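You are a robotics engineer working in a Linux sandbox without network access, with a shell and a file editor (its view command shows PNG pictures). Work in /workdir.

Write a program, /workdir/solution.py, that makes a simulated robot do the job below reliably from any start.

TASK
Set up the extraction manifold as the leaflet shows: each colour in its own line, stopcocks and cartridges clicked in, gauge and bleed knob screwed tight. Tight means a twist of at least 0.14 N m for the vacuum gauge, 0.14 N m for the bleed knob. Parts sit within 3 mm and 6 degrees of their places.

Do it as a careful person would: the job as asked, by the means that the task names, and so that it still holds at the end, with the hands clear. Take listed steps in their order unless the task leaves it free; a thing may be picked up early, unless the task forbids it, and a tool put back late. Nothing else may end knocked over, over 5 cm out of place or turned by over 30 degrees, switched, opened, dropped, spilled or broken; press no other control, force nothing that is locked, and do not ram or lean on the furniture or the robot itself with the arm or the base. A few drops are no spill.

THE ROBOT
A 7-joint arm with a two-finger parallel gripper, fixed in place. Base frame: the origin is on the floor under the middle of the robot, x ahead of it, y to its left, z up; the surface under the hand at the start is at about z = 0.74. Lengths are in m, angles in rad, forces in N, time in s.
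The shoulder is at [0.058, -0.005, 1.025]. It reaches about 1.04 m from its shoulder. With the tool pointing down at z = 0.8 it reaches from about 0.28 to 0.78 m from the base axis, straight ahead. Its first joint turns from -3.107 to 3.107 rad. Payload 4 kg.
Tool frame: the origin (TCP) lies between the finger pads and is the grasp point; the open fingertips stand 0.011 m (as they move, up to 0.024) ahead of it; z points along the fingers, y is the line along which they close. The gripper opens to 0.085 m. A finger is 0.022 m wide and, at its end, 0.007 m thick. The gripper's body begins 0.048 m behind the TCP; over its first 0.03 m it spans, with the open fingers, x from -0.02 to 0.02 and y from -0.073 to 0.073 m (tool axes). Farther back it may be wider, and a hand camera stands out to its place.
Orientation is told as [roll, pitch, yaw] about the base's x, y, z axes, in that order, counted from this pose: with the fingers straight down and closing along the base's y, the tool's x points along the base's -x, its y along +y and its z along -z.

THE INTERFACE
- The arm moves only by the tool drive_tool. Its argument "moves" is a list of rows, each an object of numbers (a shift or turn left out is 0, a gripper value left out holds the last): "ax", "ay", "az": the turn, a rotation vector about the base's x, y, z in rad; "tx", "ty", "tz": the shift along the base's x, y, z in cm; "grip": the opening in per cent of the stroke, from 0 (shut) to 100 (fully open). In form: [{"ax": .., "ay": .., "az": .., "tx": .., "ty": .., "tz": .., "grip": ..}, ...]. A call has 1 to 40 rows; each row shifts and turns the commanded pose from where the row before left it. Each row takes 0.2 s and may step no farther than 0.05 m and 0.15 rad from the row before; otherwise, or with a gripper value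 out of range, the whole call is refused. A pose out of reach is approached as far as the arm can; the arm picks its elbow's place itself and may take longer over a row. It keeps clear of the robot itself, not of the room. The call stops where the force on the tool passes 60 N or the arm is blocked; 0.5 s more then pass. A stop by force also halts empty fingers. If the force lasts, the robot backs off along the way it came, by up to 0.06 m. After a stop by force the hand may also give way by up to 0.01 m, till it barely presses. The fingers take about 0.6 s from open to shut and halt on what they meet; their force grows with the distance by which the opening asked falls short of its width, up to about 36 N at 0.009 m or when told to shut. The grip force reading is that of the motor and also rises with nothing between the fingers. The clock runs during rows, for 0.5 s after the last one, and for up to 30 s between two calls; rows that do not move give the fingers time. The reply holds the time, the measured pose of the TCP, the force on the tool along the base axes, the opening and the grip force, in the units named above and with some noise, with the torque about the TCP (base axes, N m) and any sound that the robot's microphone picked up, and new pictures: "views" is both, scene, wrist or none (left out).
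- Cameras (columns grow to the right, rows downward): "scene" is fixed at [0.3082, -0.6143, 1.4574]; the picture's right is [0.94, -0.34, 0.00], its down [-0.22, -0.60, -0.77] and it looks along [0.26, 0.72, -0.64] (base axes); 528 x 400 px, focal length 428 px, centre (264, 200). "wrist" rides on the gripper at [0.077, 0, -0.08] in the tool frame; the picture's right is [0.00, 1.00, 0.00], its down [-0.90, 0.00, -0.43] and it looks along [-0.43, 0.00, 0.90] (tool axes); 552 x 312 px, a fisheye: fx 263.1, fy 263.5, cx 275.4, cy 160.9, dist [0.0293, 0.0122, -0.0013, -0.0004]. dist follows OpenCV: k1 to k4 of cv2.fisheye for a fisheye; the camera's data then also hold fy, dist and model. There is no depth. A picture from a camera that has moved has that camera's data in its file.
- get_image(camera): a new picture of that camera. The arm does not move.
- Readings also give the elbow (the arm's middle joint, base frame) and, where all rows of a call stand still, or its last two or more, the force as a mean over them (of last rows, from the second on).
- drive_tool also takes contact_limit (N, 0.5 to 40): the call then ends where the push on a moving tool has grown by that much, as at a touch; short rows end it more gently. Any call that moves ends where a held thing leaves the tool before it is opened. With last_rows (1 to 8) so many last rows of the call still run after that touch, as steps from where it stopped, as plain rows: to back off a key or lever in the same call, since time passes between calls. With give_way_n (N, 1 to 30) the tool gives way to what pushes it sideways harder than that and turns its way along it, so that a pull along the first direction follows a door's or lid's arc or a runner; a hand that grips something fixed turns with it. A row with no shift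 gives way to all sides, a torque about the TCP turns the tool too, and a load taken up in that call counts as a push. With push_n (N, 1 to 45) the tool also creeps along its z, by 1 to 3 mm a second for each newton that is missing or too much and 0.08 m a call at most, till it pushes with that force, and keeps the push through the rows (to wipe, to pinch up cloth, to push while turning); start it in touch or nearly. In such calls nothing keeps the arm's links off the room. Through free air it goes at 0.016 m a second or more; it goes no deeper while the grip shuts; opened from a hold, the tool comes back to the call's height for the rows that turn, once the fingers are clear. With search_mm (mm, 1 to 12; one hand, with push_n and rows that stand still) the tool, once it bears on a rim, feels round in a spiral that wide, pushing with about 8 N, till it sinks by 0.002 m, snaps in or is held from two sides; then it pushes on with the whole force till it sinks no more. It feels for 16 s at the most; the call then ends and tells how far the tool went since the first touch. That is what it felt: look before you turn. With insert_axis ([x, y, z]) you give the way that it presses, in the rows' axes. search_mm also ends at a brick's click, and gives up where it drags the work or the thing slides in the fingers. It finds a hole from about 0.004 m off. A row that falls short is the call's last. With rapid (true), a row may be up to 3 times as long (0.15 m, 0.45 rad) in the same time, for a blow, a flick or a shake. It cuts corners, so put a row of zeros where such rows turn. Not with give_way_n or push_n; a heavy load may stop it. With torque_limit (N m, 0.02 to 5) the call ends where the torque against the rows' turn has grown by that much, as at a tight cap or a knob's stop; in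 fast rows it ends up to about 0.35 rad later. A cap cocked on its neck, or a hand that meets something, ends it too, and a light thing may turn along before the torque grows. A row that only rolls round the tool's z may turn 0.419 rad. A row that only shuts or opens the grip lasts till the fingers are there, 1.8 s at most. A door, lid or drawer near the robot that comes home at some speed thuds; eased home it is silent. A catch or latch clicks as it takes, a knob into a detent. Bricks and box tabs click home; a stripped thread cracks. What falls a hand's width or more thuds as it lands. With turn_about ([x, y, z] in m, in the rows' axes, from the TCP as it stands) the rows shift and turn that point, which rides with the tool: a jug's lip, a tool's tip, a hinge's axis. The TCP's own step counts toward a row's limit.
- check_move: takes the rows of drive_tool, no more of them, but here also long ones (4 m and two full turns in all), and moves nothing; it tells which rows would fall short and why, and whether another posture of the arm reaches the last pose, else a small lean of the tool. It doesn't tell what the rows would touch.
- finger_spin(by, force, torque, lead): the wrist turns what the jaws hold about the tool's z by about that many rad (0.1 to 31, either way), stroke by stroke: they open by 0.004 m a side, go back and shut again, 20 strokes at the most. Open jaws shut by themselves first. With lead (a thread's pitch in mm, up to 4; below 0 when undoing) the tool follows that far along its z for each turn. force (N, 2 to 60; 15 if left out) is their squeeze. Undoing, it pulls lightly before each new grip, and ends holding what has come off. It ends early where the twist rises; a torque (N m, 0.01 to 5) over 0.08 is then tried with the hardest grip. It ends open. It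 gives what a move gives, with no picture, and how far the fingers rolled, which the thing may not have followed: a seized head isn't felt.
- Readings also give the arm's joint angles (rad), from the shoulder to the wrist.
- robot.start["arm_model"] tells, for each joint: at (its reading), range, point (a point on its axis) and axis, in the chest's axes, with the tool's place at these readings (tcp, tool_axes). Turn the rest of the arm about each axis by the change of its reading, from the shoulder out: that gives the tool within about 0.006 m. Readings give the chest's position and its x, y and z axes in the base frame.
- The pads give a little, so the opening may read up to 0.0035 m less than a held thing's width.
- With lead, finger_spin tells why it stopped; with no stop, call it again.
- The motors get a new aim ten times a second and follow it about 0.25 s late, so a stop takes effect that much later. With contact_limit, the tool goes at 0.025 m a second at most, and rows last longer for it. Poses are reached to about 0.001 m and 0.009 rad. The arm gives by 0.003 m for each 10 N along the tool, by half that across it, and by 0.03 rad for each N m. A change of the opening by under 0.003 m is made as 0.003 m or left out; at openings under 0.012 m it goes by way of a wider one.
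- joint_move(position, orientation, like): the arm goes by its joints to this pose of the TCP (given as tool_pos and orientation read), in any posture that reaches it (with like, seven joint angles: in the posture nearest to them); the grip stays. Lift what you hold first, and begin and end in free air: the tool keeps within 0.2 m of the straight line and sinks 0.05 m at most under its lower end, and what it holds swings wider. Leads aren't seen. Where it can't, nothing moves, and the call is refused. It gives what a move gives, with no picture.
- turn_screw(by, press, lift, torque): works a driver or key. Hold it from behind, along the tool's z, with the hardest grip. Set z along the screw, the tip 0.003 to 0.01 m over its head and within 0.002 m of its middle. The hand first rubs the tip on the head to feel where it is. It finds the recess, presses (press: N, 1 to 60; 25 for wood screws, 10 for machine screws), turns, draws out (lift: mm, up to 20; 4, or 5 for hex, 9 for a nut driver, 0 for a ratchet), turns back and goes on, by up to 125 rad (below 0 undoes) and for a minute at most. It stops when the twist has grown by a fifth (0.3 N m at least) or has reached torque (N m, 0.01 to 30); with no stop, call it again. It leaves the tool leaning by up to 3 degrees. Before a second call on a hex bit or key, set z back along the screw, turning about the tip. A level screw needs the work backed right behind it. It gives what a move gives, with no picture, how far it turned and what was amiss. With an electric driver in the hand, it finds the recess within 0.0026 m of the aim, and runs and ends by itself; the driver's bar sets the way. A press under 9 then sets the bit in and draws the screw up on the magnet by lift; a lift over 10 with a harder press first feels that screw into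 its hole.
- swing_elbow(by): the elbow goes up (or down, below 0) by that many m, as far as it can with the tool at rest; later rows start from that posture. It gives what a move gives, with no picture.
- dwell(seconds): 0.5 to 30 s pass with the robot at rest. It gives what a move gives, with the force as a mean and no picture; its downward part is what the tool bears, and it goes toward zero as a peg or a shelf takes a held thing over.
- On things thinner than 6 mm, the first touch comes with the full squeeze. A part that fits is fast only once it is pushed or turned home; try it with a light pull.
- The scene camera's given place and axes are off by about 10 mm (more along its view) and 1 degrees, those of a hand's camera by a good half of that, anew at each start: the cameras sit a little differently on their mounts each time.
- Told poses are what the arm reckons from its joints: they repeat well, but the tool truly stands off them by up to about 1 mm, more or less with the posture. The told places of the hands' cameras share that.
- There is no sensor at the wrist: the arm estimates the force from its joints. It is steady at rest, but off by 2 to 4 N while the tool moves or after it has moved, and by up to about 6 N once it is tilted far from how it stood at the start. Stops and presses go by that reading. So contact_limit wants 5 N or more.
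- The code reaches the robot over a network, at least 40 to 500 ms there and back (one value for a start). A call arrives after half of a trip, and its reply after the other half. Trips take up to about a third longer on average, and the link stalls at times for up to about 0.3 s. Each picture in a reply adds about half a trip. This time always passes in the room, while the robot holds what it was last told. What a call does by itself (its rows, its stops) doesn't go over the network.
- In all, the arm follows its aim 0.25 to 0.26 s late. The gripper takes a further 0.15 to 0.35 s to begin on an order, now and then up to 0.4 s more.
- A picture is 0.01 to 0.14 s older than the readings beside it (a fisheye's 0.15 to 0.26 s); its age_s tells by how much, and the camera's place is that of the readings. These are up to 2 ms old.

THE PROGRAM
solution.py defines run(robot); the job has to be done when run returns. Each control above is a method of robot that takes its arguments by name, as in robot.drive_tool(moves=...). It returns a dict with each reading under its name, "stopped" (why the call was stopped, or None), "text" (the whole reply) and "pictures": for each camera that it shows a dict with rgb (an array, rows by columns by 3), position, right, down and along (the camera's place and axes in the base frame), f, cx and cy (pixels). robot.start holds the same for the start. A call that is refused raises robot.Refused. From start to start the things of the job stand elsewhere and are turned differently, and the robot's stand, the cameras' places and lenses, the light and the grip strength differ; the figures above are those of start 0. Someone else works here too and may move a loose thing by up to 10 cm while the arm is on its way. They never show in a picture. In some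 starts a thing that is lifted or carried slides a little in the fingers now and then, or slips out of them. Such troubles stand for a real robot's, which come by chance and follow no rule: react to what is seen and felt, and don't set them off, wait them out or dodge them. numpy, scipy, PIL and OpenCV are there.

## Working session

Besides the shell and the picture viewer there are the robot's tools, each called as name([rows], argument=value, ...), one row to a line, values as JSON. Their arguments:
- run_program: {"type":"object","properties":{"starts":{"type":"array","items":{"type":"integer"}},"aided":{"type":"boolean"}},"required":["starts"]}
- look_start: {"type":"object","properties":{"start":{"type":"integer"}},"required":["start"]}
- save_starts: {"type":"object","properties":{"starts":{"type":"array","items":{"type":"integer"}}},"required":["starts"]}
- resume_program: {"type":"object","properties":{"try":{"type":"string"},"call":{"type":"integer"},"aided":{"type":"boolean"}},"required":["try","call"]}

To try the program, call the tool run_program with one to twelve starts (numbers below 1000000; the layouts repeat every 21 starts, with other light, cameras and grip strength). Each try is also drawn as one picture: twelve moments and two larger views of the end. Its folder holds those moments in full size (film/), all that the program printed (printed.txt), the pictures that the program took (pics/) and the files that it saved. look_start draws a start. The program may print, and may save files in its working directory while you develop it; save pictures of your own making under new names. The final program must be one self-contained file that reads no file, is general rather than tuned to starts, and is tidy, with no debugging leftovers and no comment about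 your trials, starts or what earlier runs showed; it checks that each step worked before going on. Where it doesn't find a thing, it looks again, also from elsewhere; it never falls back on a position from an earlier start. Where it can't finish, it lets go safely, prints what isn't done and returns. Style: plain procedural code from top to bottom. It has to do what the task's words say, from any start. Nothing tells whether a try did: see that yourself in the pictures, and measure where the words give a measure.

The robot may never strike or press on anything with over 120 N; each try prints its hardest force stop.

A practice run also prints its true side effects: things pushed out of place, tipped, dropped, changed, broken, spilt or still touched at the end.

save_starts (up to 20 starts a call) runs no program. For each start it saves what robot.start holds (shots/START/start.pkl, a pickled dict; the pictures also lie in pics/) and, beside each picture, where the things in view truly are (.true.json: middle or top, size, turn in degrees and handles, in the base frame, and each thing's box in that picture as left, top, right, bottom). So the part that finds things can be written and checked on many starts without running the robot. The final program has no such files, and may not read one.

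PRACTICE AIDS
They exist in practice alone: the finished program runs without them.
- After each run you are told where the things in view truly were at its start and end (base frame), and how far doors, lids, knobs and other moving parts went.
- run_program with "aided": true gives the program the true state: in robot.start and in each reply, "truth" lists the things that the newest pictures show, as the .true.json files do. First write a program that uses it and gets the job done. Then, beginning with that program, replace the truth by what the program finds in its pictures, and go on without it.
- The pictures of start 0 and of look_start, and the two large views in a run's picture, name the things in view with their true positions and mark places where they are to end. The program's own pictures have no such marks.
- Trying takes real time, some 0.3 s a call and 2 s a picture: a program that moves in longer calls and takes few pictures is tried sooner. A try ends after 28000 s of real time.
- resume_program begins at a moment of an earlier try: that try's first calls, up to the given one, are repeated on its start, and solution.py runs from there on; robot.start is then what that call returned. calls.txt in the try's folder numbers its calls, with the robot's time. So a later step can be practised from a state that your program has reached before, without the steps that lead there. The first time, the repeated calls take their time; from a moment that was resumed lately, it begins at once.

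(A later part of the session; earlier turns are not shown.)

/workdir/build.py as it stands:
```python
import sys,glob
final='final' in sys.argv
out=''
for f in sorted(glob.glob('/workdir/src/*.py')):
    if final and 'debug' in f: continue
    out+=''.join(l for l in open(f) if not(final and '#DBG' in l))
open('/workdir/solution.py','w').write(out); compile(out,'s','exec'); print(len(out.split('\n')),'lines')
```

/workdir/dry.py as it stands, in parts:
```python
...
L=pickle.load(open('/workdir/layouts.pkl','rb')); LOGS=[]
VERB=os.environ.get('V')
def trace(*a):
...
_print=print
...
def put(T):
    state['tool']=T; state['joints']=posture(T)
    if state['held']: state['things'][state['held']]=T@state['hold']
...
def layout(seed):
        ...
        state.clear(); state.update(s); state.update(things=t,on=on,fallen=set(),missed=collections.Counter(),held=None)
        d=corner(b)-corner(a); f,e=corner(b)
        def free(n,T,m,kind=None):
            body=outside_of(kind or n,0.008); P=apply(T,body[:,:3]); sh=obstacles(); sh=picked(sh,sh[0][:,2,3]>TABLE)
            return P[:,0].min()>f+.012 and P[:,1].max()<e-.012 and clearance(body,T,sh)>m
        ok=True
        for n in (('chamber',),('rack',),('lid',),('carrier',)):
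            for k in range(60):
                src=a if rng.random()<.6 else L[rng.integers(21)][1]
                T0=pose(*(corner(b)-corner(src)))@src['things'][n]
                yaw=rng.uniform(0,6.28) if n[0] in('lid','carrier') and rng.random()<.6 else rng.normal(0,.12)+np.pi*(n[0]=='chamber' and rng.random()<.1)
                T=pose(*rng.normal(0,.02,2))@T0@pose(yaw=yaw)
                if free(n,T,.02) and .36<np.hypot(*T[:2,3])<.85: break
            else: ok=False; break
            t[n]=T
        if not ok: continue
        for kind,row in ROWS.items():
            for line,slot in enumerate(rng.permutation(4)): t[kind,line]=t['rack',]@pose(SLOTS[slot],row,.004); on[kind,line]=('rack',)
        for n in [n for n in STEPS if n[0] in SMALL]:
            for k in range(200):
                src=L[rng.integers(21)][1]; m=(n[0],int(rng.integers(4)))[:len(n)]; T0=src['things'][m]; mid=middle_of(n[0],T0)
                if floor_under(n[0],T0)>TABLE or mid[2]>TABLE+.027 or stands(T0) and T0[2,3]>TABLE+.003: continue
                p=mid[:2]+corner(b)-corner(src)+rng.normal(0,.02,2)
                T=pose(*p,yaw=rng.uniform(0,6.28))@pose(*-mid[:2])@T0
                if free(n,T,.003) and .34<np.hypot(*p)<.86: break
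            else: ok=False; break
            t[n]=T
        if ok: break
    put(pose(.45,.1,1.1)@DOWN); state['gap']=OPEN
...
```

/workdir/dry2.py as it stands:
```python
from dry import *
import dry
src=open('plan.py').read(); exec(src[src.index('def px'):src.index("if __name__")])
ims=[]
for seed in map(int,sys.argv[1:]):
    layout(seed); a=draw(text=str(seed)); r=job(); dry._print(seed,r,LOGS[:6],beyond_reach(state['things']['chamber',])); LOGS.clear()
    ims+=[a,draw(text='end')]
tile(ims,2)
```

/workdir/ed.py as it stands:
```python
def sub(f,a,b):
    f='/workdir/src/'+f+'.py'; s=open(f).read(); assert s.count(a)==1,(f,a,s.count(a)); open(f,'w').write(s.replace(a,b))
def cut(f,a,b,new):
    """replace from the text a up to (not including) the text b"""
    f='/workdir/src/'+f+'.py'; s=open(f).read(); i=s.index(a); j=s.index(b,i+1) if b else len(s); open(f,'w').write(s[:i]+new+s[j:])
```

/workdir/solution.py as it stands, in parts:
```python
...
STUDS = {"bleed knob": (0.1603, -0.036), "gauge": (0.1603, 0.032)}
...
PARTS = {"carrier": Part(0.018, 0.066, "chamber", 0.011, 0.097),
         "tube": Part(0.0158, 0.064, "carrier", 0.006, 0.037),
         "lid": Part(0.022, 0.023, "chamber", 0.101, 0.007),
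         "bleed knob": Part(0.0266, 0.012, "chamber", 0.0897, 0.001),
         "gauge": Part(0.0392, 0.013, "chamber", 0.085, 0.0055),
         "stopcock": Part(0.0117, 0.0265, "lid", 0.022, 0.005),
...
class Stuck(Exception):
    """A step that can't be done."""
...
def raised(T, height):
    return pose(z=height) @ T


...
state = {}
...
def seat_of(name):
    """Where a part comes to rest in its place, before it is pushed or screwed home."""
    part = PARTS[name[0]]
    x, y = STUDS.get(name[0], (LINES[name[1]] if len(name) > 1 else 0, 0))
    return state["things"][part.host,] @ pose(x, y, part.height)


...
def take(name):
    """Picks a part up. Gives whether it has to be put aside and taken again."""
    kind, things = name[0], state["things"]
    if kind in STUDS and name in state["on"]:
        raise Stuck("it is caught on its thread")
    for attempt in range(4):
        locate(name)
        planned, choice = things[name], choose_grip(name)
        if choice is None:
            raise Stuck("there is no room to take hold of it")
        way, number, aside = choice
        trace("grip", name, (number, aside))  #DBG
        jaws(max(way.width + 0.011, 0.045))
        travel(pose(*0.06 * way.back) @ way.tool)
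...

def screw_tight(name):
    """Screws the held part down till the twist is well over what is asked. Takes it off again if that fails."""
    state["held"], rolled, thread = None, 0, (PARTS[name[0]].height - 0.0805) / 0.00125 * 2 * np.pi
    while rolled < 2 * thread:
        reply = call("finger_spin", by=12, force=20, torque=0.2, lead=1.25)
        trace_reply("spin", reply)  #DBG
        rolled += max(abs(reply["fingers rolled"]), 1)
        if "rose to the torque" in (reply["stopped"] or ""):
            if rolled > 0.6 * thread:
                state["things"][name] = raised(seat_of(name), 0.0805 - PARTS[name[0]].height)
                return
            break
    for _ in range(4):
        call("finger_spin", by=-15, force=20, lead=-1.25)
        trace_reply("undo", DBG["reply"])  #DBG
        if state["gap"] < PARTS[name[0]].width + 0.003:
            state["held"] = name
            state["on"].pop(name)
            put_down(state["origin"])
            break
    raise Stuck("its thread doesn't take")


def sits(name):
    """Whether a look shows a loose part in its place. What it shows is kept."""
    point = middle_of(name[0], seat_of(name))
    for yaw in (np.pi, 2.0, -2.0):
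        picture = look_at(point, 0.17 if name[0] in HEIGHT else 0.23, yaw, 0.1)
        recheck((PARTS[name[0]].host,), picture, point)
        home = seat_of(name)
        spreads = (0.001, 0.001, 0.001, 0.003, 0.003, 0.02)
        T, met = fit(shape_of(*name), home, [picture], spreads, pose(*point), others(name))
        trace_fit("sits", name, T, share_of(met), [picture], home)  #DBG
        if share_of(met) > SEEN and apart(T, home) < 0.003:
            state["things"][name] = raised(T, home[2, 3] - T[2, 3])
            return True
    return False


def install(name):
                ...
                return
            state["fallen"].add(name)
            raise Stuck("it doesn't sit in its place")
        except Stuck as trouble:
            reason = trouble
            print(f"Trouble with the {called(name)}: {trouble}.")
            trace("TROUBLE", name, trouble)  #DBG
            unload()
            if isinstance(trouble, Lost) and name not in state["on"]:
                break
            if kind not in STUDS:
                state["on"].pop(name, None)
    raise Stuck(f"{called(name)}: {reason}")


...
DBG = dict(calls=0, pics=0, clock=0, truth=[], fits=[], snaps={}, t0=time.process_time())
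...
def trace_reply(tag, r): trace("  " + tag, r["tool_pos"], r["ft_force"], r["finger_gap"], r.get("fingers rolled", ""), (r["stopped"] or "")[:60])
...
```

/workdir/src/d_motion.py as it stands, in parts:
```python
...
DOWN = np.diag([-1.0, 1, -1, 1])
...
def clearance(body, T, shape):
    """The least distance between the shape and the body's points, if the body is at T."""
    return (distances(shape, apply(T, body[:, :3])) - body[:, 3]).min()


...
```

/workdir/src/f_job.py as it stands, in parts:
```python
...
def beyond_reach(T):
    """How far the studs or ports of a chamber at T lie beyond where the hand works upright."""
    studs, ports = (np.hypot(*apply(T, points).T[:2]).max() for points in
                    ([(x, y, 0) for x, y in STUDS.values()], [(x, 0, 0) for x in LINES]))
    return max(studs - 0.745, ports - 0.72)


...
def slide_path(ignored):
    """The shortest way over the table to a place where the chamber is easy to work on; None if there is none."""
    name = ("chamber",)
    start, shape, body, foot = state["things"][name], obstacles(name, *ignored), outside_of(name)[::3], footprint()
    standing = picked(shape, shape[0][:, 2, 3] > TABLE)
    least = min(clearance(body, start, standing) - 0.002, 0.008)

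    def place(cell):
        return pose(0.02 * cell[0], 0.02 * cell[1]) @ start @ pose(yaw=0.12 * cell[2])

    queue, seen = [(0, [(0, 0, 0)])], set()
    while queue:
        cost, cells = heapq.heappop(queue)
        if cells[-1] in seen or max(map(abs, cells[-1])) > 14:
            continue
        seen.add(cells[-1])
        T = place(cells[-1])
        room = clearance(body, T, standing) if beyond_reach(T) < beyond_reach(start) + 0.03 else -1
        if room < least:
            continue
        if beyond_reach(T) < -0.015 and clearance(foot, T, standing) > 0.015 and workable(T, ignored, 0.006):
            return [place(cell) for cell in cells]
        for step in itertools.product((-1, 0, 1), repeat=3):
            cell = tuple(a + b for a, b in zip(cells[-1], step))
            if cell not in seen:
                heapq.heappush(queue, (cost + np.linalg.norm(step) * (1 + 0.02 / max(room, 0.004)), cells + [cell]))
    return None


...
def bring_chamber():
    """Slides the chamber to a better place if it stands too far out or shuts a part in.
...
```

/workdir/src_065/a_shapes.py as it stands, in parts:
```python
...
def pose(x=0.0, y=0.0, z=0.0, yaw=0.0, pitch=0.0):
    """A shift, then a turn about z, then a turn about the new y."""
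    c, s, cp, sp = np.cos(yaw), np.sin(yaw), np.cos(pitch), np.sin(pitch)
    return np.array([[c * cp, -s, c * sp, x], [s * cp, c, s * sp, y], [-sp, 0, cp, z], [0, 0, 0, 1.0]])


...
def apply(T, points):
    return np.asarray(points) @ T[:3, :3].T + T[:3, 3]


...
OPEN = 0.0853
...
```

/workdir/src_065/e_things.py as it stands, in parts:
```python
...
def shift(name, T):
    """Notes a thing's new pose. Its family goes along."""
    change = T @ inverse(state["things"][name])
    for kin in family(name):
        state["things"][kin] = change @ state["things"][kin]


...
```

run_program(starts=[5021,5024], aided=true)

```text
start 5021: the program ran to its end; ended at 988 s after 329 calls; force stops 0; side effects: none; picture: runs/068_start5021/film.png
truly, at the start (base frame, m): glass vacuum chamber middle [0.637, 0.107, 0.794], turned -91.0 degrees; tube carrier middle [0.449, 0.374, 0.783], turned -165.0 degrees; chamber lid middle [0.437, 0.128, 0.76], turned -177.0 degrees; collection tube middle [0.677, 0.361, 0.784], turned -102.0 degrees; sample cup middle [0.432, -0.022, 0.764], turned 119.0 degrees; collection tube middle [0.696, 0.451, 0.784], turned -102.0 degrees; sample cup middle [0.485, -0.269, 0.764], turned -14.0 degrees; collection tube middle [0.668, 0.316, 0.784], turned -102.0 degrees; sample cup middle [0.711, -0.341, 0.764], turned -29.0 degrees; collection tube middle [0.687, 0.406, 0.784], turned -102.0 degrees; sample cup middle [0.541, -0.362, 0.764], turned -110.0 degrees; stopcock middle [0.597, -0.09, 0.746], turned -176.0 degrees; sorbent cartridge middle [0.621, 0.325, 0.779], turned -102.0 degrees; stopcock middle [0.5, -0.214, 0.746], turned 149.0 degrees; sorbent cartridge middle [0.63, 0.37, 0.779], turned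 -102.0 degrees; stopcock middle [0.713, -0.243, 0.746], turned -35.0 degrees
truly, at the end (base frame, m): glass vacuum chamber middle [0.637, 0.107, 0.794], turned -91.0 degrees; tube carrier middle [0.628, 0.138, 0.794], turned -91.0 degrees; chamber lid middle [0.628, 0.138, 0.861], turned -91.0 degrees; sample cup middle [0.432, -0.022, 0.764], turned 119.0 degrees; collection tube middle [0.629, 0.17, 0.797], turned -61.0 degrees; sample cup middle [0.485, -0.269, 0.764], turned -14.0 degrees; collection tube middle [0.627, 0.105, 0.797], turned -46.0 degrees; sample cup middle [0.711, -0.341, 0.764], turned -29.0 degrees; collection tube middle [0.626, 0.067, 0.797], turned 134.0 degrees; sample cup middle [0.541, -0.362, 0.764], turned -110.0 degrees; stopcock middle [0.398, -0.301, 0.746], turned -38.0 degrees; sorbent cartridge middle [0.621, 0.325, 0.779], turned -102.0 degrees; stopcock middle [0.5, -0.214, 0.746], turned 149.0 degrees; sorbent cartridge middle [0.63, 0.37, 0.779], turned -102.0 degrees; stopcock middle [0.713, -0.243, 0.746], turned -35.0 degrees; sorbent cartridge middle [0.649, 0.46, 0.779], turned -102.0 degrees
Trouble with the bleed knob: its thread doesn't take.
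Trouble with the bleed knob: it is caught on its thread.
Trouble with the bleed knob: it is caught on its thread.
Trouble with the bleed knob: it is caught on its thread.
Trouble with the bleed knob: it is caught on its thread.
Trouble with the bleed knob: it is caught on its thread.
Trouble with the bleed knob: it is caught on its thread.
Trouble with the bleed knob: it is caught on its thread.
Trouble with the bleed knob: it is caught on its thread.
Stopped at: bleed knob: it is caught on its thread. Not done: bleed knob, gauge, stopcock of the red line, sto

start 5024: the program ran to its end; ended at 1059 s after 338 calls; force stops 0; side effects: none; picture: runs/068_start5024/film.png
truly, at the start (base frame, m): glass vacuum chamber middle [0.609, 0.083, 0.794], turned 85.0 degrees; tube carrier middle [0.426, 0.342, 0.783], turned 135.0 degrees; chamber lid middle [0.35, 0.096, 0.76], turned -103.0 degrees; collection tube middle [0.694, 0.357, 0.784], turned -77.0 degrees; sample cup middle [0.487, -0.114, 0.764], turned -179.0 degrees; collection tube middle [0.674, 0.447, 0.784], turned -77.0 degrees; sample cup middle [0.646, -0.375, 0.764], turned 21.0 degrees; collection tube middle [0.704, 0.312, 0.784], turned -77.0 degrees; sample cup middle [0.687, -0.248, 0.754], turned -65.0 degrees; collection tube middle [0.684, 0.402, 0.784], turned -77.0 degrees; sample cup middle [0.488, -0.274, 0.764], turned 106.0 degrees; stopcock middle [0.461, -0.189, 0.746], turned -66.0 degrees; sorbent cartridge middle [0.657, 0.302, 0.779], turned -77.0 degrees; stopcock middle [0.421, -0.084, 0.75], turned 85.0 degrees; sorbent cartridge middle [0.647, 0.347, 0.779], turned -77.0 degrees; stopcock middle [0.379, -0.076, 0.75], turned 124.0 degrees
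truly, at the end (base frame, m): glass vacuum chamber middle [0.608, 0.084, 0.794], turned 86.0 degrees; tube carrier middle [0.614, 0.051, 0.794], turned 86.0 degrees; chamber lid middle [0.615, 0.052, 0.861], turned 86.0 degrees; sample cup middle [0.487, -0.114, 0.764], turned -179.0 degrees; sample cup middle [0.646, -0.375, 0.764], turned 21.0 degrees; sample cup middle [0.687, -0.248, 0.754], turned -65.0 degrees; sample cup middle [0.488, -0.274, 0.764], turned 106.0 degrees; stopcock middle [0.461, -0.189, 0.746], turned -66.0 degrees; sorbent cartridge middle [0.657, 0.302, 0.779], turned -77.0 degrees; stopcock middle [0.421, -0.084, 0.75], turned 85.0 degrees; sorbent cartridge middle [0.647, 0.347, 0.779], turned -77.0 degrees; stopcock middle [0.379, -0.076, 0.75], turned 124.0 degrees; sorbent cartridge middle [0.627, 0.437, 0.779], turned -77.0 degrees; stopcock middle [0.428, -0.37, 0.746], turned -70.0 degrees; sorbent cartridge middle [0.637, 0.392, 0.779], turned -77.0 degrees; vacuum gauge middle [0.497, -0.022, 0.754], turned 100.0 degrees
Trouble with the bleed knob: its thread doesn't take.
Trouble with the bleed knob: it is caught on its thread.
Trouble with the bleed knob: it is caught on its thread.
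Trouble with the bleed knob: it is caught on its thread.
Trouble with the bleed knob: it is caught on its thread.
Trouble with the bleed knob: it is caught on its thread.
Trouble with the bleed knob: it is caught on its thread.
Trouble with the bleed knob: it is caught on its thread.
Trouble with the bleed knob: it is caught on its thread.
Stopped at: bleed knob: it is caught on its thread. Not done: bleed knob, gauge, stopcock of the red line, sto
```

```bash
cd /workdir && grep -n "TEXT\|spin\|undo\|seat bleed\|STOP" runs/068_start5021/log.txt | cut -c1-620 | tail -22
```

```text
171:[289 698s cpu82]   seat bleed knob left -0.8 F [0.1, 0.3, 1.8] touch
172:[290 746s cpu82]    TEXT '913, -0.0213, 0.8642]\norientation: [-0.015, -0.007, 0.558]\nft_force: [-1.2, -0.7, 1.4]\nmean force: [-1.18, -0.62, 1.26]\ntorque: [0.01, -0.25, 0.11]\nfinger_gap: 0.0403\ngrip_force: 0.0\njoint angles: [0.321, 0.745, 0.621, 1.496, -0.466, 1.037, -2.175]\nelbow: [0.3348, 0.0851, 1.332]\nchest position: [-0.0001, -0.0002, 1.0249]\nchest axes: [[1.0, 0.0, 0.0], [0.0, 1.0, 0.0], [0.0, 0.0, 1.0]]\nfingers rolled: 12.008\nstrokes: 5'
173:[290 746s cpu82]   spin [0.5913, -0.0213, 0.8642] [-1.2, -0.7, 1.4] 0.040 12.008 rose to the torque
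174:[291 810s cpu82]    TEXT ': [0.5902, -0.0217, 0.867]\norientation: [0.014, -0.012, -0.312]\nft_force: [1.1, 0.5, 2.0]\nmean force: [1.15, 0.51, 2.02]\ntorque: [0.0, 0.21, 0.16]\nfinger_gap: 0.0403\ngrip_force: 0.2\njoint angles: [-0.456, 0.812, -0.74, 1.463, 0.579, 1.077, 2.431]\nelbow: [0.328, -0.1388, 1.3169]\nchest position: [-0.0001, -0.0002, 1.0249]\nchest axes: [[1.0, 0.0, 0.0], [0.0, 1.0, 0.0], [0.0, 0.0, 1.0]]\nfingers rolled: -14.835\nstrokes: 5'
175:[291 810s cpu82]   undo [0.5902, -0.0217, 0.867] [1.1, 0.5, 2.0] 0.040 -14.835 
176:[292 868s cpu82]    STOP it turns too hard, or the strokes slip, at about 0.52 N m [1.5, -0.2, 1.9]
177:[292 868s cpu82]    TEXT ': [1.5, -0.2, 1.9]\nmean force: [1.46, -0.06, 1.84]\ntorque: [0.06, 0.18, -0.04]\nfinger_gap: 0.0396\ngrip_force: 0.0\njoint angles: [-0.106, 0.689, -0.093, 1.464, 0.054, 0.984, 0.333]\nelbow: [0.3251, -0.0341, 1.3501]\nchest position: [-0.0001, -0.0002, 1.0249]\nchest axes: [[1.0, 0.0, 0.0], [0.0, 1.0, 0.0], [0.0, 0.0, 1.0]]\nfingers rolled: -4.346\nstrokes: 6\nstopped: it turns too hard, or the strokes slip, at about 0.52 N m'
178:[292 868s cpu82]   undo [0.5907, -0.0217, 0.8687] [1.5, -0.2, 1.9] 0.040 -4.346 it turns too hard, or the strokes slip, at about 0.52 N m
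179:[293 915s cpu82]    STOP it turns too hard, or the strokes slip, at about 0.53 N m [1.2, 0.3, 1.0]
180:[293 915s cpu82]    TEXT 'orce: [1.2, 0.3, 1.0]\nmean force: [1.24, 0.24, 1.05]\ntorque: [-0.16, 0.16, 0.28]\nfinger_gap: 0.0396\ngrip_force: 0.1\njoint angles: [-0.215, 0.707, -0.293, 1.461, 0.222, 0.997, 1.016]\nelbow: [0.325, -0.0628, 1.346]\nchest position: [-0.0001, -0.0002, 1.0249]\nchest axes: [[1.0, 0.0, 0.0], [0.0, 1.0, 0.0], [0.0, 0.0, 1.0]]\nfingers rolled: -3.368\nstrokes: 6\nstopped: it turns too hard, or the strokes slip, at about 0.53 N m'
181:[293 915s cpu82]   undo [0.5908, -0.0203, 0.8695] [1.2, 0.3, 1.0] 0.040 -3.368 it turns too hard, or the strokes slip, at about 0.53 N m
182:[294 962s cpu82]    STOP it turns too hard, or the strokes slip, at about 0.55 N m [0.7, 0.1, 0.7]
183:[294 962s cpu82]    TEXT '_force: [0.7, 0.1, 0.7]\nmean force: [0.77, 0.09, 0.7]\ntorque: [0.03, 0.08, 0.06]\nfinger_gap: 0.0396\ngrip_force: 0.1\njoint angles: [-0.204, 0.693, -0.279, 1.48, 0.216, 0.974, 0.981]\nelbow: [0.321, -0.0598, 1.3489]\nchest position: [-0.0001, -0.0002, 1.0249]\nchest axes: [[1.0, 0.0, 0.0], [0.0, 1.0, 0.0], [0.0, 0.0, 1.0]]\nfingers rolled: -2.496\nstrokes: 6\nstopped: it turns too hard, or the strokes slip, at about 0.55 N m'
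184:[294 962s cpu82]   undo [0.5905, -0.0201, 0.871] [0.7, 0.1, 0.7] 0.040 -2.496 it turns too hard, or the strokes slip, at about 0.55 N m
```

```bash
cd /workdir && cat > e1.py <<'EOF'
from ed import *
cut("f_job", "def screw_tight(name):", "def sits(name):", '''def screw_tight(name):
    """Screws the held part down till the twist is well over what is asked.

    If it binds early or never gets tight, it is turned back to start anew, and put back if it comes off by that.
    """
    part = PARTS[name[0]]
    state["held"], rolled, thread = None, 0, (part.height - 0.0805) / 0.00125 * 2 * np.pi
    for _ in range(16):
        reply = call("finger_spin", by=12, force=20, torque=0.2, lead=1.25)
        trace_reply("spin", reply)  #DBG
        rolled += abs(reply["fingers rolled"])
        tight = "rose to the torque" in (reply["stopped"] or "")
        if tight and rolled > 0.6 * thread:
            state["things"][name] = raised(seat_of(name), 0.0805 - part.height)
            return
        if tight or rolled > 2 * thread:
            reply = call("finger_spin", by=-min(rolled + 2, 15), force=20, torque=0.3, lead=-1.25)
            trace_reply("undo", reply)  #DBG
            rolled = max(rolled - abs(reply["fingers rolled"]), 0)
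            if state["gap"] < part.width + 0.003:
                state["held"] = name
                state["on"].pop(name)
                break
    raise Stuck("its thread doesn't take")


''')
sub("f_job", '''    if kind in STUDS and name in state["on"]:
        raise Stuck("it is caught on its thread")
''', '')
sub("f_job", '''            if isinstance(trouble, Lost) and name not in state["on"]:
                break
            if kind not in STUDS:
                state["on"].pop(name, None)
''', '''            seated = name in state["on"]
            if seated and kind in STUDS or not seated and isinstance(trouble, Lost):
                break
            state["on"].pop(name, None)
''')
EOF
python3 e1.py && python3 build.py && cat > x3.py <<'EOF'


_call2, FAKED = call, set()
def call(control, **a):
    key = tuple(n for n in state["on"] if n[0] in STUDS)[-1:]
    if control == "finger_spin" and a["by"] > 0 and key not in FAKED:
        FAKED.add(key)
        if (key[0][0] == "gauge") == (state["things"]["chamber",][1, 0] > 0):
            return dict(DBG["reply"], **{"stopped": "rose to the torque", "fingers rolled": 0.5})
        return dict(_call2(control, **a), stopped="rose to the torque")
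    return _call2(control, **a)
_install = install
def install(name):
    if name[0] == "stopcock": raise Stuck("end of the experiment")
    _install(name)
EOF
cat x3.py >> solution.py; tail -qn 1 dry_a.txt dry_b.txt; grep -h -v " ok " dry_a.txt dry_b.txt | cut -c1-200
```

```text
2015 lines
113 FAIL chamber: there is no room to take hold of it 21s {'slide': 1, "TROUBLE ('chamber',)": 11}
249 ok 9s {}
20 FAIL chamber: there is no room to take hold of it 11s {"TROUBLE ('chamber',)": 12}
93 FAIL chamber: it doesn't come within reach 2s {}
113 FAIL chamber: there is no room to take hold of it 21s {'slide': 1, "TROUBLE ('chamber',)": 11}
```

run_program(starts=[5021,5024], aided=true)

```text
start 5021: the program ran to its end; ended at 1146 s after 339 calls; force stops 0; side effects: none; picture: runs/069_start5021/film.png
truly, at the start (base frame, m): glass vacuum chamber middle [0.637, 0.107, 0.794], turned -91.0 degrees; tube carrier middle [0.449, 0.374, 0.783], turned -165.0 degrees; chamber lid middle [0.437, 0.128, 0.76], turned -177.0 degrees; collection tube middle [0.677, 0.361, 0.784], turned -102.0 degrees; sample cup middle [0.432, -0.022, 0.764], turned 119.0 degrees; collection tube middle [0.696, 0.451, 0.784], turned -102.0 degrees; sample cup middle [0.485, -0.269, 0.764], turned -14.0 degrees; collection tube middle [0.668, 0.316, 0.784], turned -102.0 degrees; sample cup middle [0.711, -0.341, 0.764], turned -29.0 degrees; collection tube middle [0.687, 0.406, 0.784], turned -102.0 degrees; sample cup middle [0.541, -0.362, 0.764], turned -110.0 degrees; stopcock middle [0.597, -0.09, 0.746], turned -176.0 degrees; sorbent cartridge middle [0.621, 0.325, 0.779], turned -102.0 degrees; stopcock middle [0.5, -0.214, 0.746], turned 149.0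 degrees; sorbent cartridge middle [0.63, 0.37, 0.779], turned -102.0 degrees; stopcock middle [0.713, -0.243, 0.746], turned -35.0 degrees
truly, at the end (base frame, m): glass vacuum chamber middle [0.637, 0.106, 0.794], turned -91.0 degrees; tube carrier middle [0.629, 0.137, 0.794], turned -91.0 degrees; chamber lid middle [0.629, 0.138, 0.861], turned -90.0 degrees; sample cup middle [0.432, -0.022, 0.764], turned 119.0 degrees; sample cup middle [0.485, -0.269, 0.764], turned -14.0 degrees; collection tube middle [0.628, 0.105, 0.797], turned -45.0 degrees; sample cup middle [0.711, -0.341, 0.764], turned -29.0 degrees; collection tube middle [0.628, 0.066, 0.797], turned 134.0 degrees; sample cup middle [0.541, -0.362, 0.764], turned -110.0 degrees; stopcock middle [0.398, -0.302, 0.746], turned -37.0 degrees; sorbent cartridge middle [0.621, 0.325, 0.779], turned -102.0 degrees; stopcock middle [0.5, -0.214, 0.746], turned 149.0 degrees; sorbent cartridge middle [0.63, 0.37, 0.779], turned -102.0 degrees; stopcock middle [0.713, -0.243, 0.746], turned -35.0 degrees; sorbent cartridge middle [0.649, 0.46, 0.779], turned -102.0 degrees; stopcock middle [0.729, -0.214, 0.746], turned -134.0 degrees
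Stopped at: end of the experiment. Not done: stopcock of the red line, stopcock of the yellow line, stopcock o

start 5024: the program ran to its end; ended at 1262 s after 377 calls; force stops 0; side effects: none; picture: runs/069_start5024/film.png
truly, at the start (base frame, m): glass vacuum chamber middle [0.609, 0.083, 0.794], turned 85.0 degrees; tube carrier middle [0.426, 0.342, 0.783], turned 135.0 degrees; chamber lid middle [0.35, 0.096, 0.76], turned -103.0 degrees; collection tube middle [0.694, 0.357, 0.784], turned -77.0 degrees; sample cup middle [0.487, -0.114, 0.764], turned -179.0 degrees; collection tube middle [0.674, 0.447, 0.784], turned -77.0 degrees; sample cup middle [0.646, -0.375, 0.764], turned 21.0 degrees; collection tube middle [0.704, 0.312, 0.784], turned -77.0 degrees; sample cup middle [0.687, -0.248, 0.754], turned -65.0 degrees; collection tube middle [0.684, 0.402, 0.784], turned -77.0 degrees; sample cup middle [0.488, -0.274, 0.764], turned 106.0 degrees; stopcock middle [0.461, -0.189, 0.746], turned -66.0 degrees; sorbent cartridge middle [0.657, 0.302, 0.779], turned -77.0 degrees; stopcock middle [0.421, -0.084, 0.75], turned 85.0 degrees; sorbent cartridge middle [0.647, 0.347, 0.779], turned -77.0 degrees; stopcock middle [0.379, -0.076, 0.75], turned 124.0 degrees
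truly, at the end (base frame, m): glass vacuum chamber middle [0.609, 0.083, 0.794], turned 85.0 degrees; tube carrier middle [0.616, 0.051, 0.794], turned 85.0 degrees; chamber lid middle [0.616, 0.051, 0.861], turned 85.0 degrees; sample cup middle [0.487, -0.114, 0.764], turned -179.0 degrees; sample cup middle [0.646, -0.375, 0.764], turned 21.0 degrees; sample cup middle [0.687, -0.248, 0.754], turned -65.0 degrees; sample cup middle [0.488, -0.274, 0.764], turned 106.0 degrees; stopcock middle [0.461, -0.189, 0.746], turned -66.0 degrees; sorbent cartridge middle [0.657, 0.302, 0.779], turned -77.0 degrees; stopcock middle [0.421, -0.084, 0.75], turned 85.0 degrees; sorbent cartridge middle [0.647, 0.347, 0.779], turned -77.0 degrees; stopcock middle [0.379, -0.076, 0.75], turned 124.0 degrees; sorbent cartridge middle [0.627, 0.437, 0.779], turned -77.0 degrees; stopcock middle [0.429, -0.371, 0.746], turned -71.0 degrees; sorbent cartridge middle [0.637, 0.392, 0.779], turned -77.0 degrees; vacuum gauge middle [0.597, 0.213, 0.836], turned -51.0 degrees
Trouble with the bleed knob: its thread doesn't take.
Stopped at: end of the experiment. Not done: stopcock of the red line, stopcock of the yellow line, stopcock o
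```

```bash
cd /workdir; for s in 5021 5024; do echo "== $s"; grep "spin\|undo\|seat bleed\|seat gauge\|STOP\|TROUBLE\|HEARD" runs/069_start$s/log.txt | cut -c1-170; done; wc -l dry_a.txt dry_b.txt; grep -h -v " ok " dry_a.txt dry_b.txt | cut -c1-200; pgrep -af dry.py
```

```text
== 5021
[289 698s cpu71]   seat bleed knob left -0.8 F [0.3, -0.5, 2.4] touch
[289 698s cpu71]   spin [0.5922, -0.0217, 0.8657] [0.3, -0.5, 2.4] 0.027 0.500 rose to the torque
[290 710s cpu71]   undo [0.592, -0.0216, 0.8659] [0.7, -1.0, 1.8] 0.040 -0.052 the twist at the wrist rose to the torque asked for
[291 759s cpu71]   spin [0.5917, -0.0219, 0.8646] [1.0, 0.2, 1.6] 0.041 12.008 
[292 818s cpu71]   spin [0.5918, -0.0215, 0.8632] [1.5, 0.8, 1.2] 0.041 12.008 
[293 877s cpu71]   spin [0.592, -0.0216, 0.8608] [0.8, -0.7, 1.9] 0.040 12.008 
[294 893s cpu71]   spin [0.5918, -0.022, 0.8611] [0.7, -0.4, 0.6] 0.040 1.641 the twist at the wrist rose to the torque asked for
[316 933s cpu72]   seat gauge left -0.7 F [0.7, 0.6, 3.5] touch
[317 992s cpu72]   spin [0.6592, -0.0224, 0.8604] [1.1, -0.3, 1.8] 0.058 12.008 rose to the torque
[318 1056s cpu72]   undo [0.6592, -0.0224, 0.8639] [0.6, 1.2, 2.5] 0.058 -13.090 
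[319 1107s cpu72]   spin [0.6598, -0.0225, 0.8622] [1.9, -0.7, 1.6] 0.058 12.008 
[320 1140s cpu72]   spin [0.6592, -0.0233, 0.8612] [0.8, -0.5, 1.8] 0.058 6.318 the twist at the wrist rose to the torque asked for
== 5024
[294 738s cpu72]   seat bleed knob left -0.2 F [-0.6, 1.0, 1.3] touch
[295 787s cpu72]   spin [0.6649, 0.2075, 0.8631] [-1.1, 1.8, 1.0] 0.041 12.008 rose to the torque
[296 846s cpu72]    STOP it has come off its thread and is still held [-0.3, 1.1, -1.5]
[296 846s cpu72]   undo [0.6639, 0.2073, 0.8716] [-0.3, 1.1, -1.5] 0.027 -14.015 it has come off its thread and is still held
[296 846s cpu72] TROUBLE ('bleed knob',) its thread doesn't take
[323 903s cpu72]   seat bleed knob left -0.4 F [1.0, -0.1, 1.3] touch
[324 952s cpu72]   spin [0.6648, 0.2075, 0.8643] [-0.1, 1.5, -0.3] 0.040 12.008 
[325 1010s cpu72]   spin [0.6642, 0.2075, 0.8623] [0.4, 0.4, 0.0] 0.040 12.008 
[326 1068s cpu72]   spin [0.6647, 0.2065, 0.8606] [-0.7, 1.6, 0.6] 0.041 12.008 
[327 1083s cpu72]   spin [0.6647, 0.2073, 0.8603] [0.0, 0.4, -1.3] 0.040 1.169 the twist at the wrist rose to the torque asked for
[355 1151s cpu74]   seat gauge left 3.0 F [0.3, 1.4, 0.1] touch
[355 1151s cpu74]   spin [0.5969, 0.2133, 0.8616] [0.3, 1.4, 0.1] 0.040 0.500 rose to the torque
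[356 1163s cpu74]   undo [0.5967, 0.2131, 0.8619] [0.5, 0.9, 0.0] 0.059 -0.052 the twist at the wrist rose to the torque asked for
[357 1213s cpu74]   spin [0.5965, 0.2135, 0.86] [0.6, 0.6, 0.7] 0.058 12.008 
[358 1255s cpu74]   spin [0.5964, 0.2128, 0.8594] [-0.6, 1.8, 0.0] 0.059 6.562 the twist at the wrist rose to the torque asked for
 120 dry_a.txt
 120 dry_b.txt
 240 total
20 FAIL chamber: there is no room to take hold of it 11s {"TROUBLE ('chamber',)": 12}
93 FAIL chamber: it doesn't come within reach 2s {}
113 FAIL chamber: there is no room to take hold of it 21s {'slide': 1, "TROUBLE ('chamber',)": 11}
```

```bash
cd /workdir && OMP_NUM_THREADS=1 python3 dry2.py 93 113 | cut -c1-300
```

```text
93 chamber: it doesn't come within reach [] 0.13441843667204212
113 chamber: there is no room to take hold of it ['slide 8 [0.711 0.261]', 'SAID Trouble while placing the chamber: there is no room to take hold of it.', "TROUBLE ('chamber',) there is no room to take hold of it", 'SAID Trouble while placing the chamber: there is no room to take hold of it.', "TROU
```

View /workdir/v/m.png

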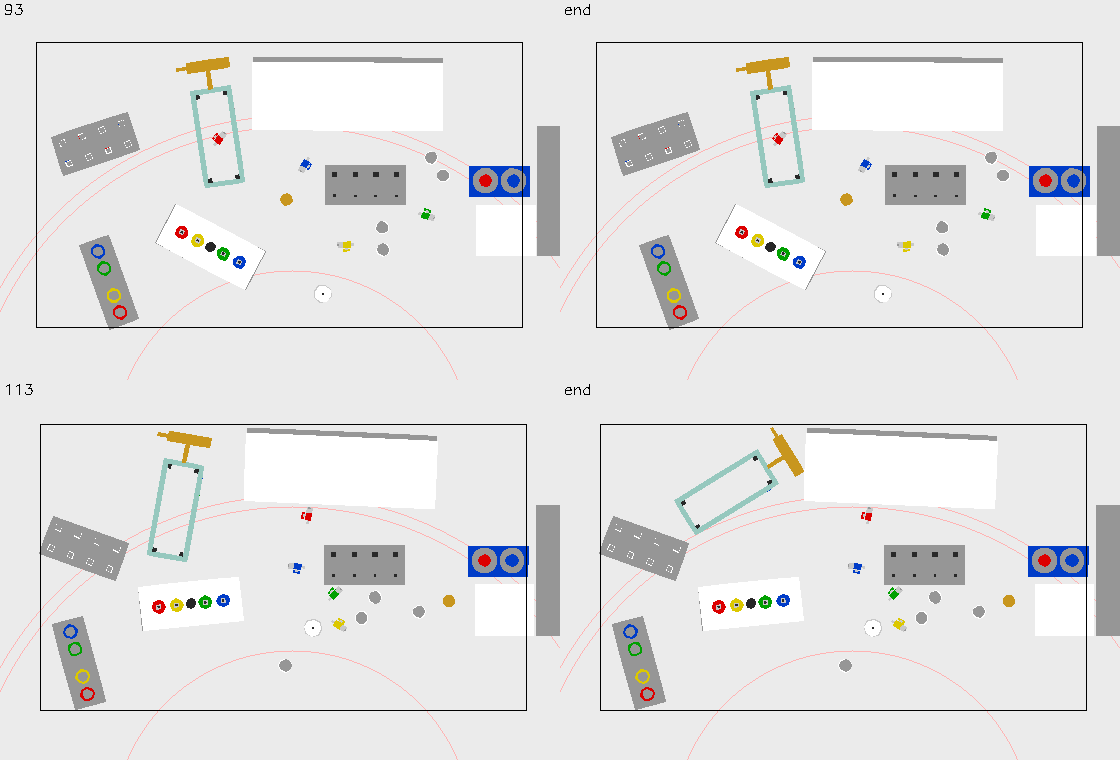

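```bash
cd /workdir && cat > e1.py <<'EOF'
from ed import *
sub("f_job", '''    least = min(clearance(body, start, standing) - 0.002, 0.008)

    def place''', '''    least, farthest = min(clearance(body, start, standing) - 0.002, 0.008), max(np.hypot(*start[:2, 3]) + 0.005, 0.75)

    def place''')
sub("f_job", '''        room = clearance(body, T, standing) if beyond_reach(T) < beyond_reach(start) + 0.03 else -1
''', '''        graspable = np.hypot(*T[:2, 3]) < farthest and beyond_reach(T) < beyond_reach(start) + 0.03
        room = clearance(body, T, standing) if graspable else -1
''')
EOF
python3 e1.py && python3 build.py && python3 - <<'EOF'
s=open('/workdir/dry.py').read()
s=s.replace("if free(n,T,.003) and .34<np.hypot(*p)<.86: break","if free(n,T,.003) and .34<np.hypot(*p)<.86 and (abs(apply(inverse(t['chamber',]),[*p,0])[:2])>[.108,.045]).any(): break")
s=s.replace("src=a if rng.random()<.6 else L[rng.integers(21)][1]","src=a if rng.random()<.6 else L[rng.integers(21)][1]\n                if HARD and n[0]=='chamber': src=L[rng.choice([0,6,20,18,0,6,20,3,4])][1]")
s=s.replace("VERB=os.environ.get('V')","VERB=os.environ.get('V'); HARD=os.environ.get('HARD')")
s=s.replace("if free(n,T,.02) and .36<np.hypot(*T[:2,3])<.85: break","if free(n,T,.02) and .36<np.hypot(*T[:2,3])<(.8 if HARD and n[0]=='chamber' else .85): break")
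open('/workdir/dry.py','w').write(s)
EOF
export OMP_NUM_THREADS=1 OPENBLAS_NUM_THREADS=1; python3 dry.py 113 114; (HARD=1 nohup nice python3 dry.py 1000 1060 > dry_c.txt 2>&1 &); (HARD=1 nohup nice python3 dry.py 1060 1120 > dry_d.txt 2>&1 &) ; sleep 500; cat dry_c.txt dry_d.txt | cut -c1-160
```

```text
2016 lines
113 ok 21s {'make way': 1, 'slide': 1}
1000 ok 21s {'slide': 1, 'make room': 1}
1001 ok 10s {'slide': 1}
1002 ok 8s {}
1003 ok 18s {'make way': 1, 'slide': 1}
1004 ok 16s {'slide': 1}
1005 ok 15s {'slide': 1, 'make room': 1}
1006 ok 15s {'slide': 1}
1007 ok 11s {'slide': 1}
1008 FAIL chamber: there is no room to put it aside 78s {'make way': 12, "TROUBLE ('chamber',)": 12}
1009 ok 10s {'slide': 1}
1010 ok 12s {'slide': 1}
1011 ok 15s {'slide': 1, 'make room': 1}
1012 ok 22s {'slide': 1, 'WAY OUT': 1}
1013 ok 15s {'make room': 1}
1014 ok 19s {'make room': 2}
1015 ok 15s {'slide': 1}
1016 ok 16s {'slide': 1}
1017 ok 14s {'make room': 1}
1018 ok 13s {'make room': 1}
1019 ok 16s {'make way': 1, 'slide': 1}
1020 ok 55s {'make way': 1, 'slide': 1, 'make room': 1}
1021 ok 17s {'slide': 1}
1022 ok 12s {'slide': 1}
1023 ok 16s {'slide': 1}
1024 ok 16s {'slide': 1, 'make room': 1}
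1025 ok 16s {'slide': 1, 'make room': 1}
1060 ok 18s {'slide': 1, 'make room': 1}
1061 ok 7s {}
1062 ok 16s {'slide': 1, 'make room': 2}
1063 ok 49s {'slide': 1, 'make room': 1}
1064 ok 15s {'WAY OUT': 1}
1065 ok 19s {'make room': 1}
1066 ok 16s {'make way': 1, 'slide': 1}
1067 ok 18s {'slide': 1, 'make room': 1}
1068 ok 15s {'slide': 1, 'make room': 1}
1069 ok 13s {'slide': 1}
1070 ok 6s {'slide': 1}
1071 ok 13s {'slide': 1, 'make room': 1}
1072 ok 14s {}
1073 ok 10s {'slide': 1}
1074 ok 69s {'slide': 1, 'make room': 1, 'WAY OUT': 1}
1075 ok 41s {'slide': 1, 'make room': 2}
1076 ok 10s {'make room': 1}
1077 ok 12s {'slide': 1}
1078 ok 12s {'slide': 1, "TROUBLE ('stopcock',": 1, 'make room': 1}
1079 ok 11s {}
1080 ok 17s {'slide': 1, 'make room': 1}
1081 ok 15s {'slide': 1, 'WAY OUT': 1}
1082 ok 8s {'slide': 1, 'WAY OUT': 1}
1083 ok 20s {'make way': 1, 'slide': 1, 'make room': 1}
1084 ok 13s {'make room': 1}
1085 ok 24s {'slide': 1, 'make room': 1}
```

```bash
cd /workdir && sleep 420; wc -l dry_c.txt dry_d.txt; grep -h -v " ok " dry_c.txt dry_d.txt | cut -c1-200; HARD=1 OMP_NUM_THREADS=1 python3 dry2.py 1008 | cut -c1-400
```

```text
  55 dry_c.txt
  52 dry_d.txt
 107 total
1008 FAIL chamber: there is no room to put it aside 78s {'make way': 12, "TROUBLE ('chamber',)": 12}
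1045 FAIL chamber: it doesn't come within reach 2s {}
1008 chamber: there is no room to put it aside ["make way ('lid',) 12", 'SAID Trouble while placing the chamber: there is no room to put it aside.', "TROUBLE ('chamber',) there is no room to put it aside", "make way ('lid',) 12", 'SAID Trouble while placing the chamber: there is no room to put it aside.', "TROUBLE ('chamber',) there is no room to put it aside"] 0.20552745039877063
```

View /workdir/v/m.png

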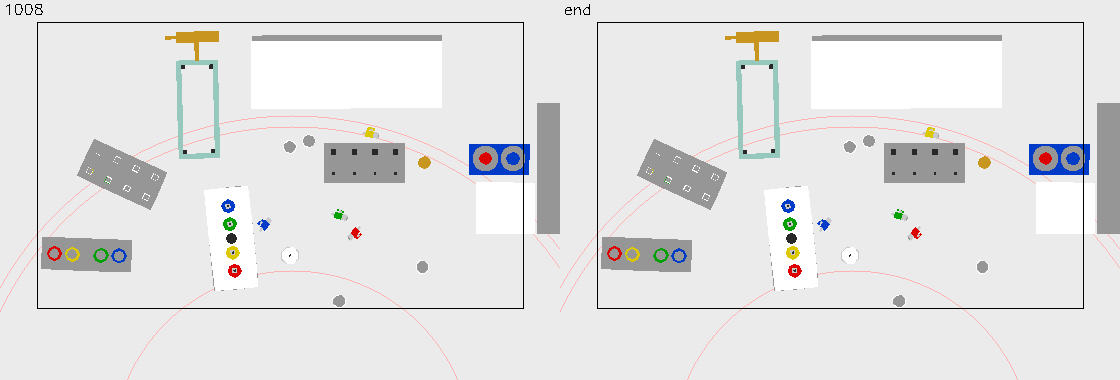

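```bash
cd /workdir && sleep 120; wc -l dry_c.txt dry_d.txt; grep -h -v " ok " dry_c.txt dry_d.txt | cut -c1-200; HARD=1 OMP_NUM_THREADS=1 python3 dry2.py 1045 | cut -c1-400
```

```text
  60 dry_c.txt
  60 dry_d.txt
 120 total
1008 FAIL chamber: there is no room to put it aside 78s {'make way': 12, "TROUBLE ('chamber',)": 12}
1045 FAIL chamber: it doesn't come within reach 2s {}
1045 chamber: it doesn't come within reach [] 0.05278446447856233
```

View /workdir/v/m.png

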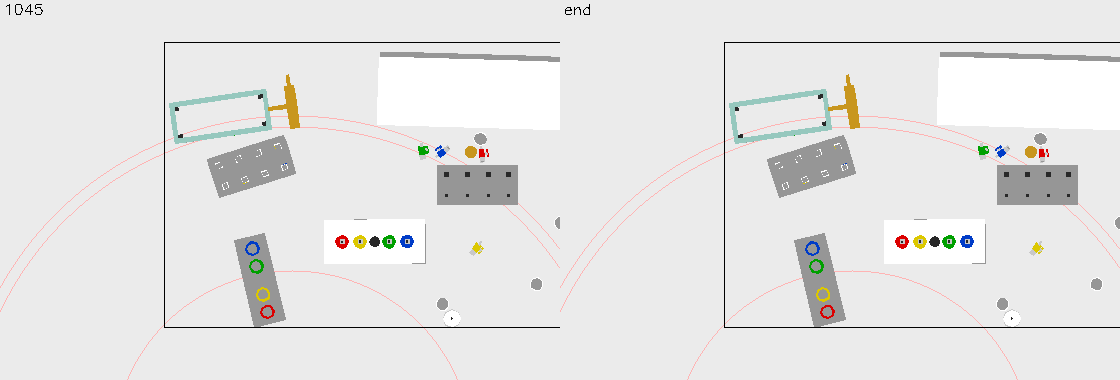

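```bash
cd /workdir && cat > e1.py <<'EOF'
from ed import *
sub("f_job", '''    least, farthest = min(clearance(body, start, standing) - 0.002, 0.008), max(np.hypot(*start[:2, 3]) + 0.005, 0.75)
''', '''    least = min(clearance(body, start, standing) - 0.002, 0.008)
    farthest = max(np.hypot(*start[:2, 3]) + 0.005, 0.785)
''')
EOF
python3 e1.py && python3 build.py && export OMP_NUM_THREADS=1 OPENBLAS_NUM_THREADS=1 && cat > dry3.py <<'EOF'
from dry import *
import dry
for k in map(int,sys.argv[1:]):
  for rep in range(3):
    state.clear(); state.update(copy.deepcopy(L[k][1])); rng=np.random.default_rng(rep)
    if rep: shift(('chamber',),pose(*rng.normal(0,.002,2))@state['things']['chamber',])
    put(pose(.45,.1,1.1)@DOWN); state['gap']=OPEN; LOGS.clear()
    try: bring_chamber(); r='ok'
    except Stuck as e: r=e
    dry._print(k,r,LOGS,state['things']['chamber',][:2,3],flush=True)
EOF
(python3 dry.py 113 114; HARD=1 python3 dry.py 1045 1046) & python3 dry3.py 18 0 6 20 | cut -c1-220; wait
```

```text
2017 lines
113 ok 26s {'make way': 1, 'slide': 1}
1045 ok 27s {'make way': 1, 'slide': 1, 'make room': 1, 'WAY OUT': 1}
18 ok ['slide 11 [0.752 0.177]'] [ 0.652 -0.023]
18 ok ['slide 10 [0.753 0.179]'] [ 0.673 -0.001]
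18 ok ['slide 10 [0.753 0.176]'] [ 0.673 -0.004]
0 ok ['slide 10 [0.678 0.247]', "make room early [('stopcock', 1)]"] [0.558 0.147]
0 ok ['slide 10 [0.678 0.249]', "make room early [('stopcock', 1)]"] [0.558 0.149]
0 ok ['slide 10 [0.678 0.246]', "make room early [('stopcock', 1)]"] [0.558 0.146]
6 ok ["make way ('lid',) 9", 'slide 9 [0.694 0.205]', "make room early [('stopcock', 0)]"] [0.534 0.205]
6 ok ["make way ('lid',) 9", 'slide 9 [0.695 0.206]', "make room early [('stopcock', 0)]"] [0.535 0.206]
6 ok ["make way ('lid',) 9", 'slide 9 [0.695 0.203]', "make room early [('stopcock', 0)]"] [0.535 0.203]
20 ok ["make way ('lid',) 9", 'slide 9 [0.685 0.182]', "make room early [('stopcock', 0)]"] [0.525 0.182]
20 ok ["make way ('lid',) 9", 'slide 9 [0.686 0.184]', "make room early [('stopcock', 0)]"] [0.526 0.184]
20 ok ["make way ('lid',) 9", 'slide 9 [0.686 0.181]', "make room early [('stopcock', 0)]"] [0.526 0.181]
```

```bash
cd /workdir && python3 build.py final && awk 'length>120 {print FILENAME": "FNR": "length}' solution.py; grep -n "trace(\|trace_\|DBG\|truth\|open(" solution.py; rm -rf src_070 && cp -r src src_070
```

```text
1922 lines
579:        unlike = all(np.trace(other[:3, :3].T @ T[:3, :3]) < 2.5 or abs(other[2, 3] - T[2, 3]) > 0.005
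```

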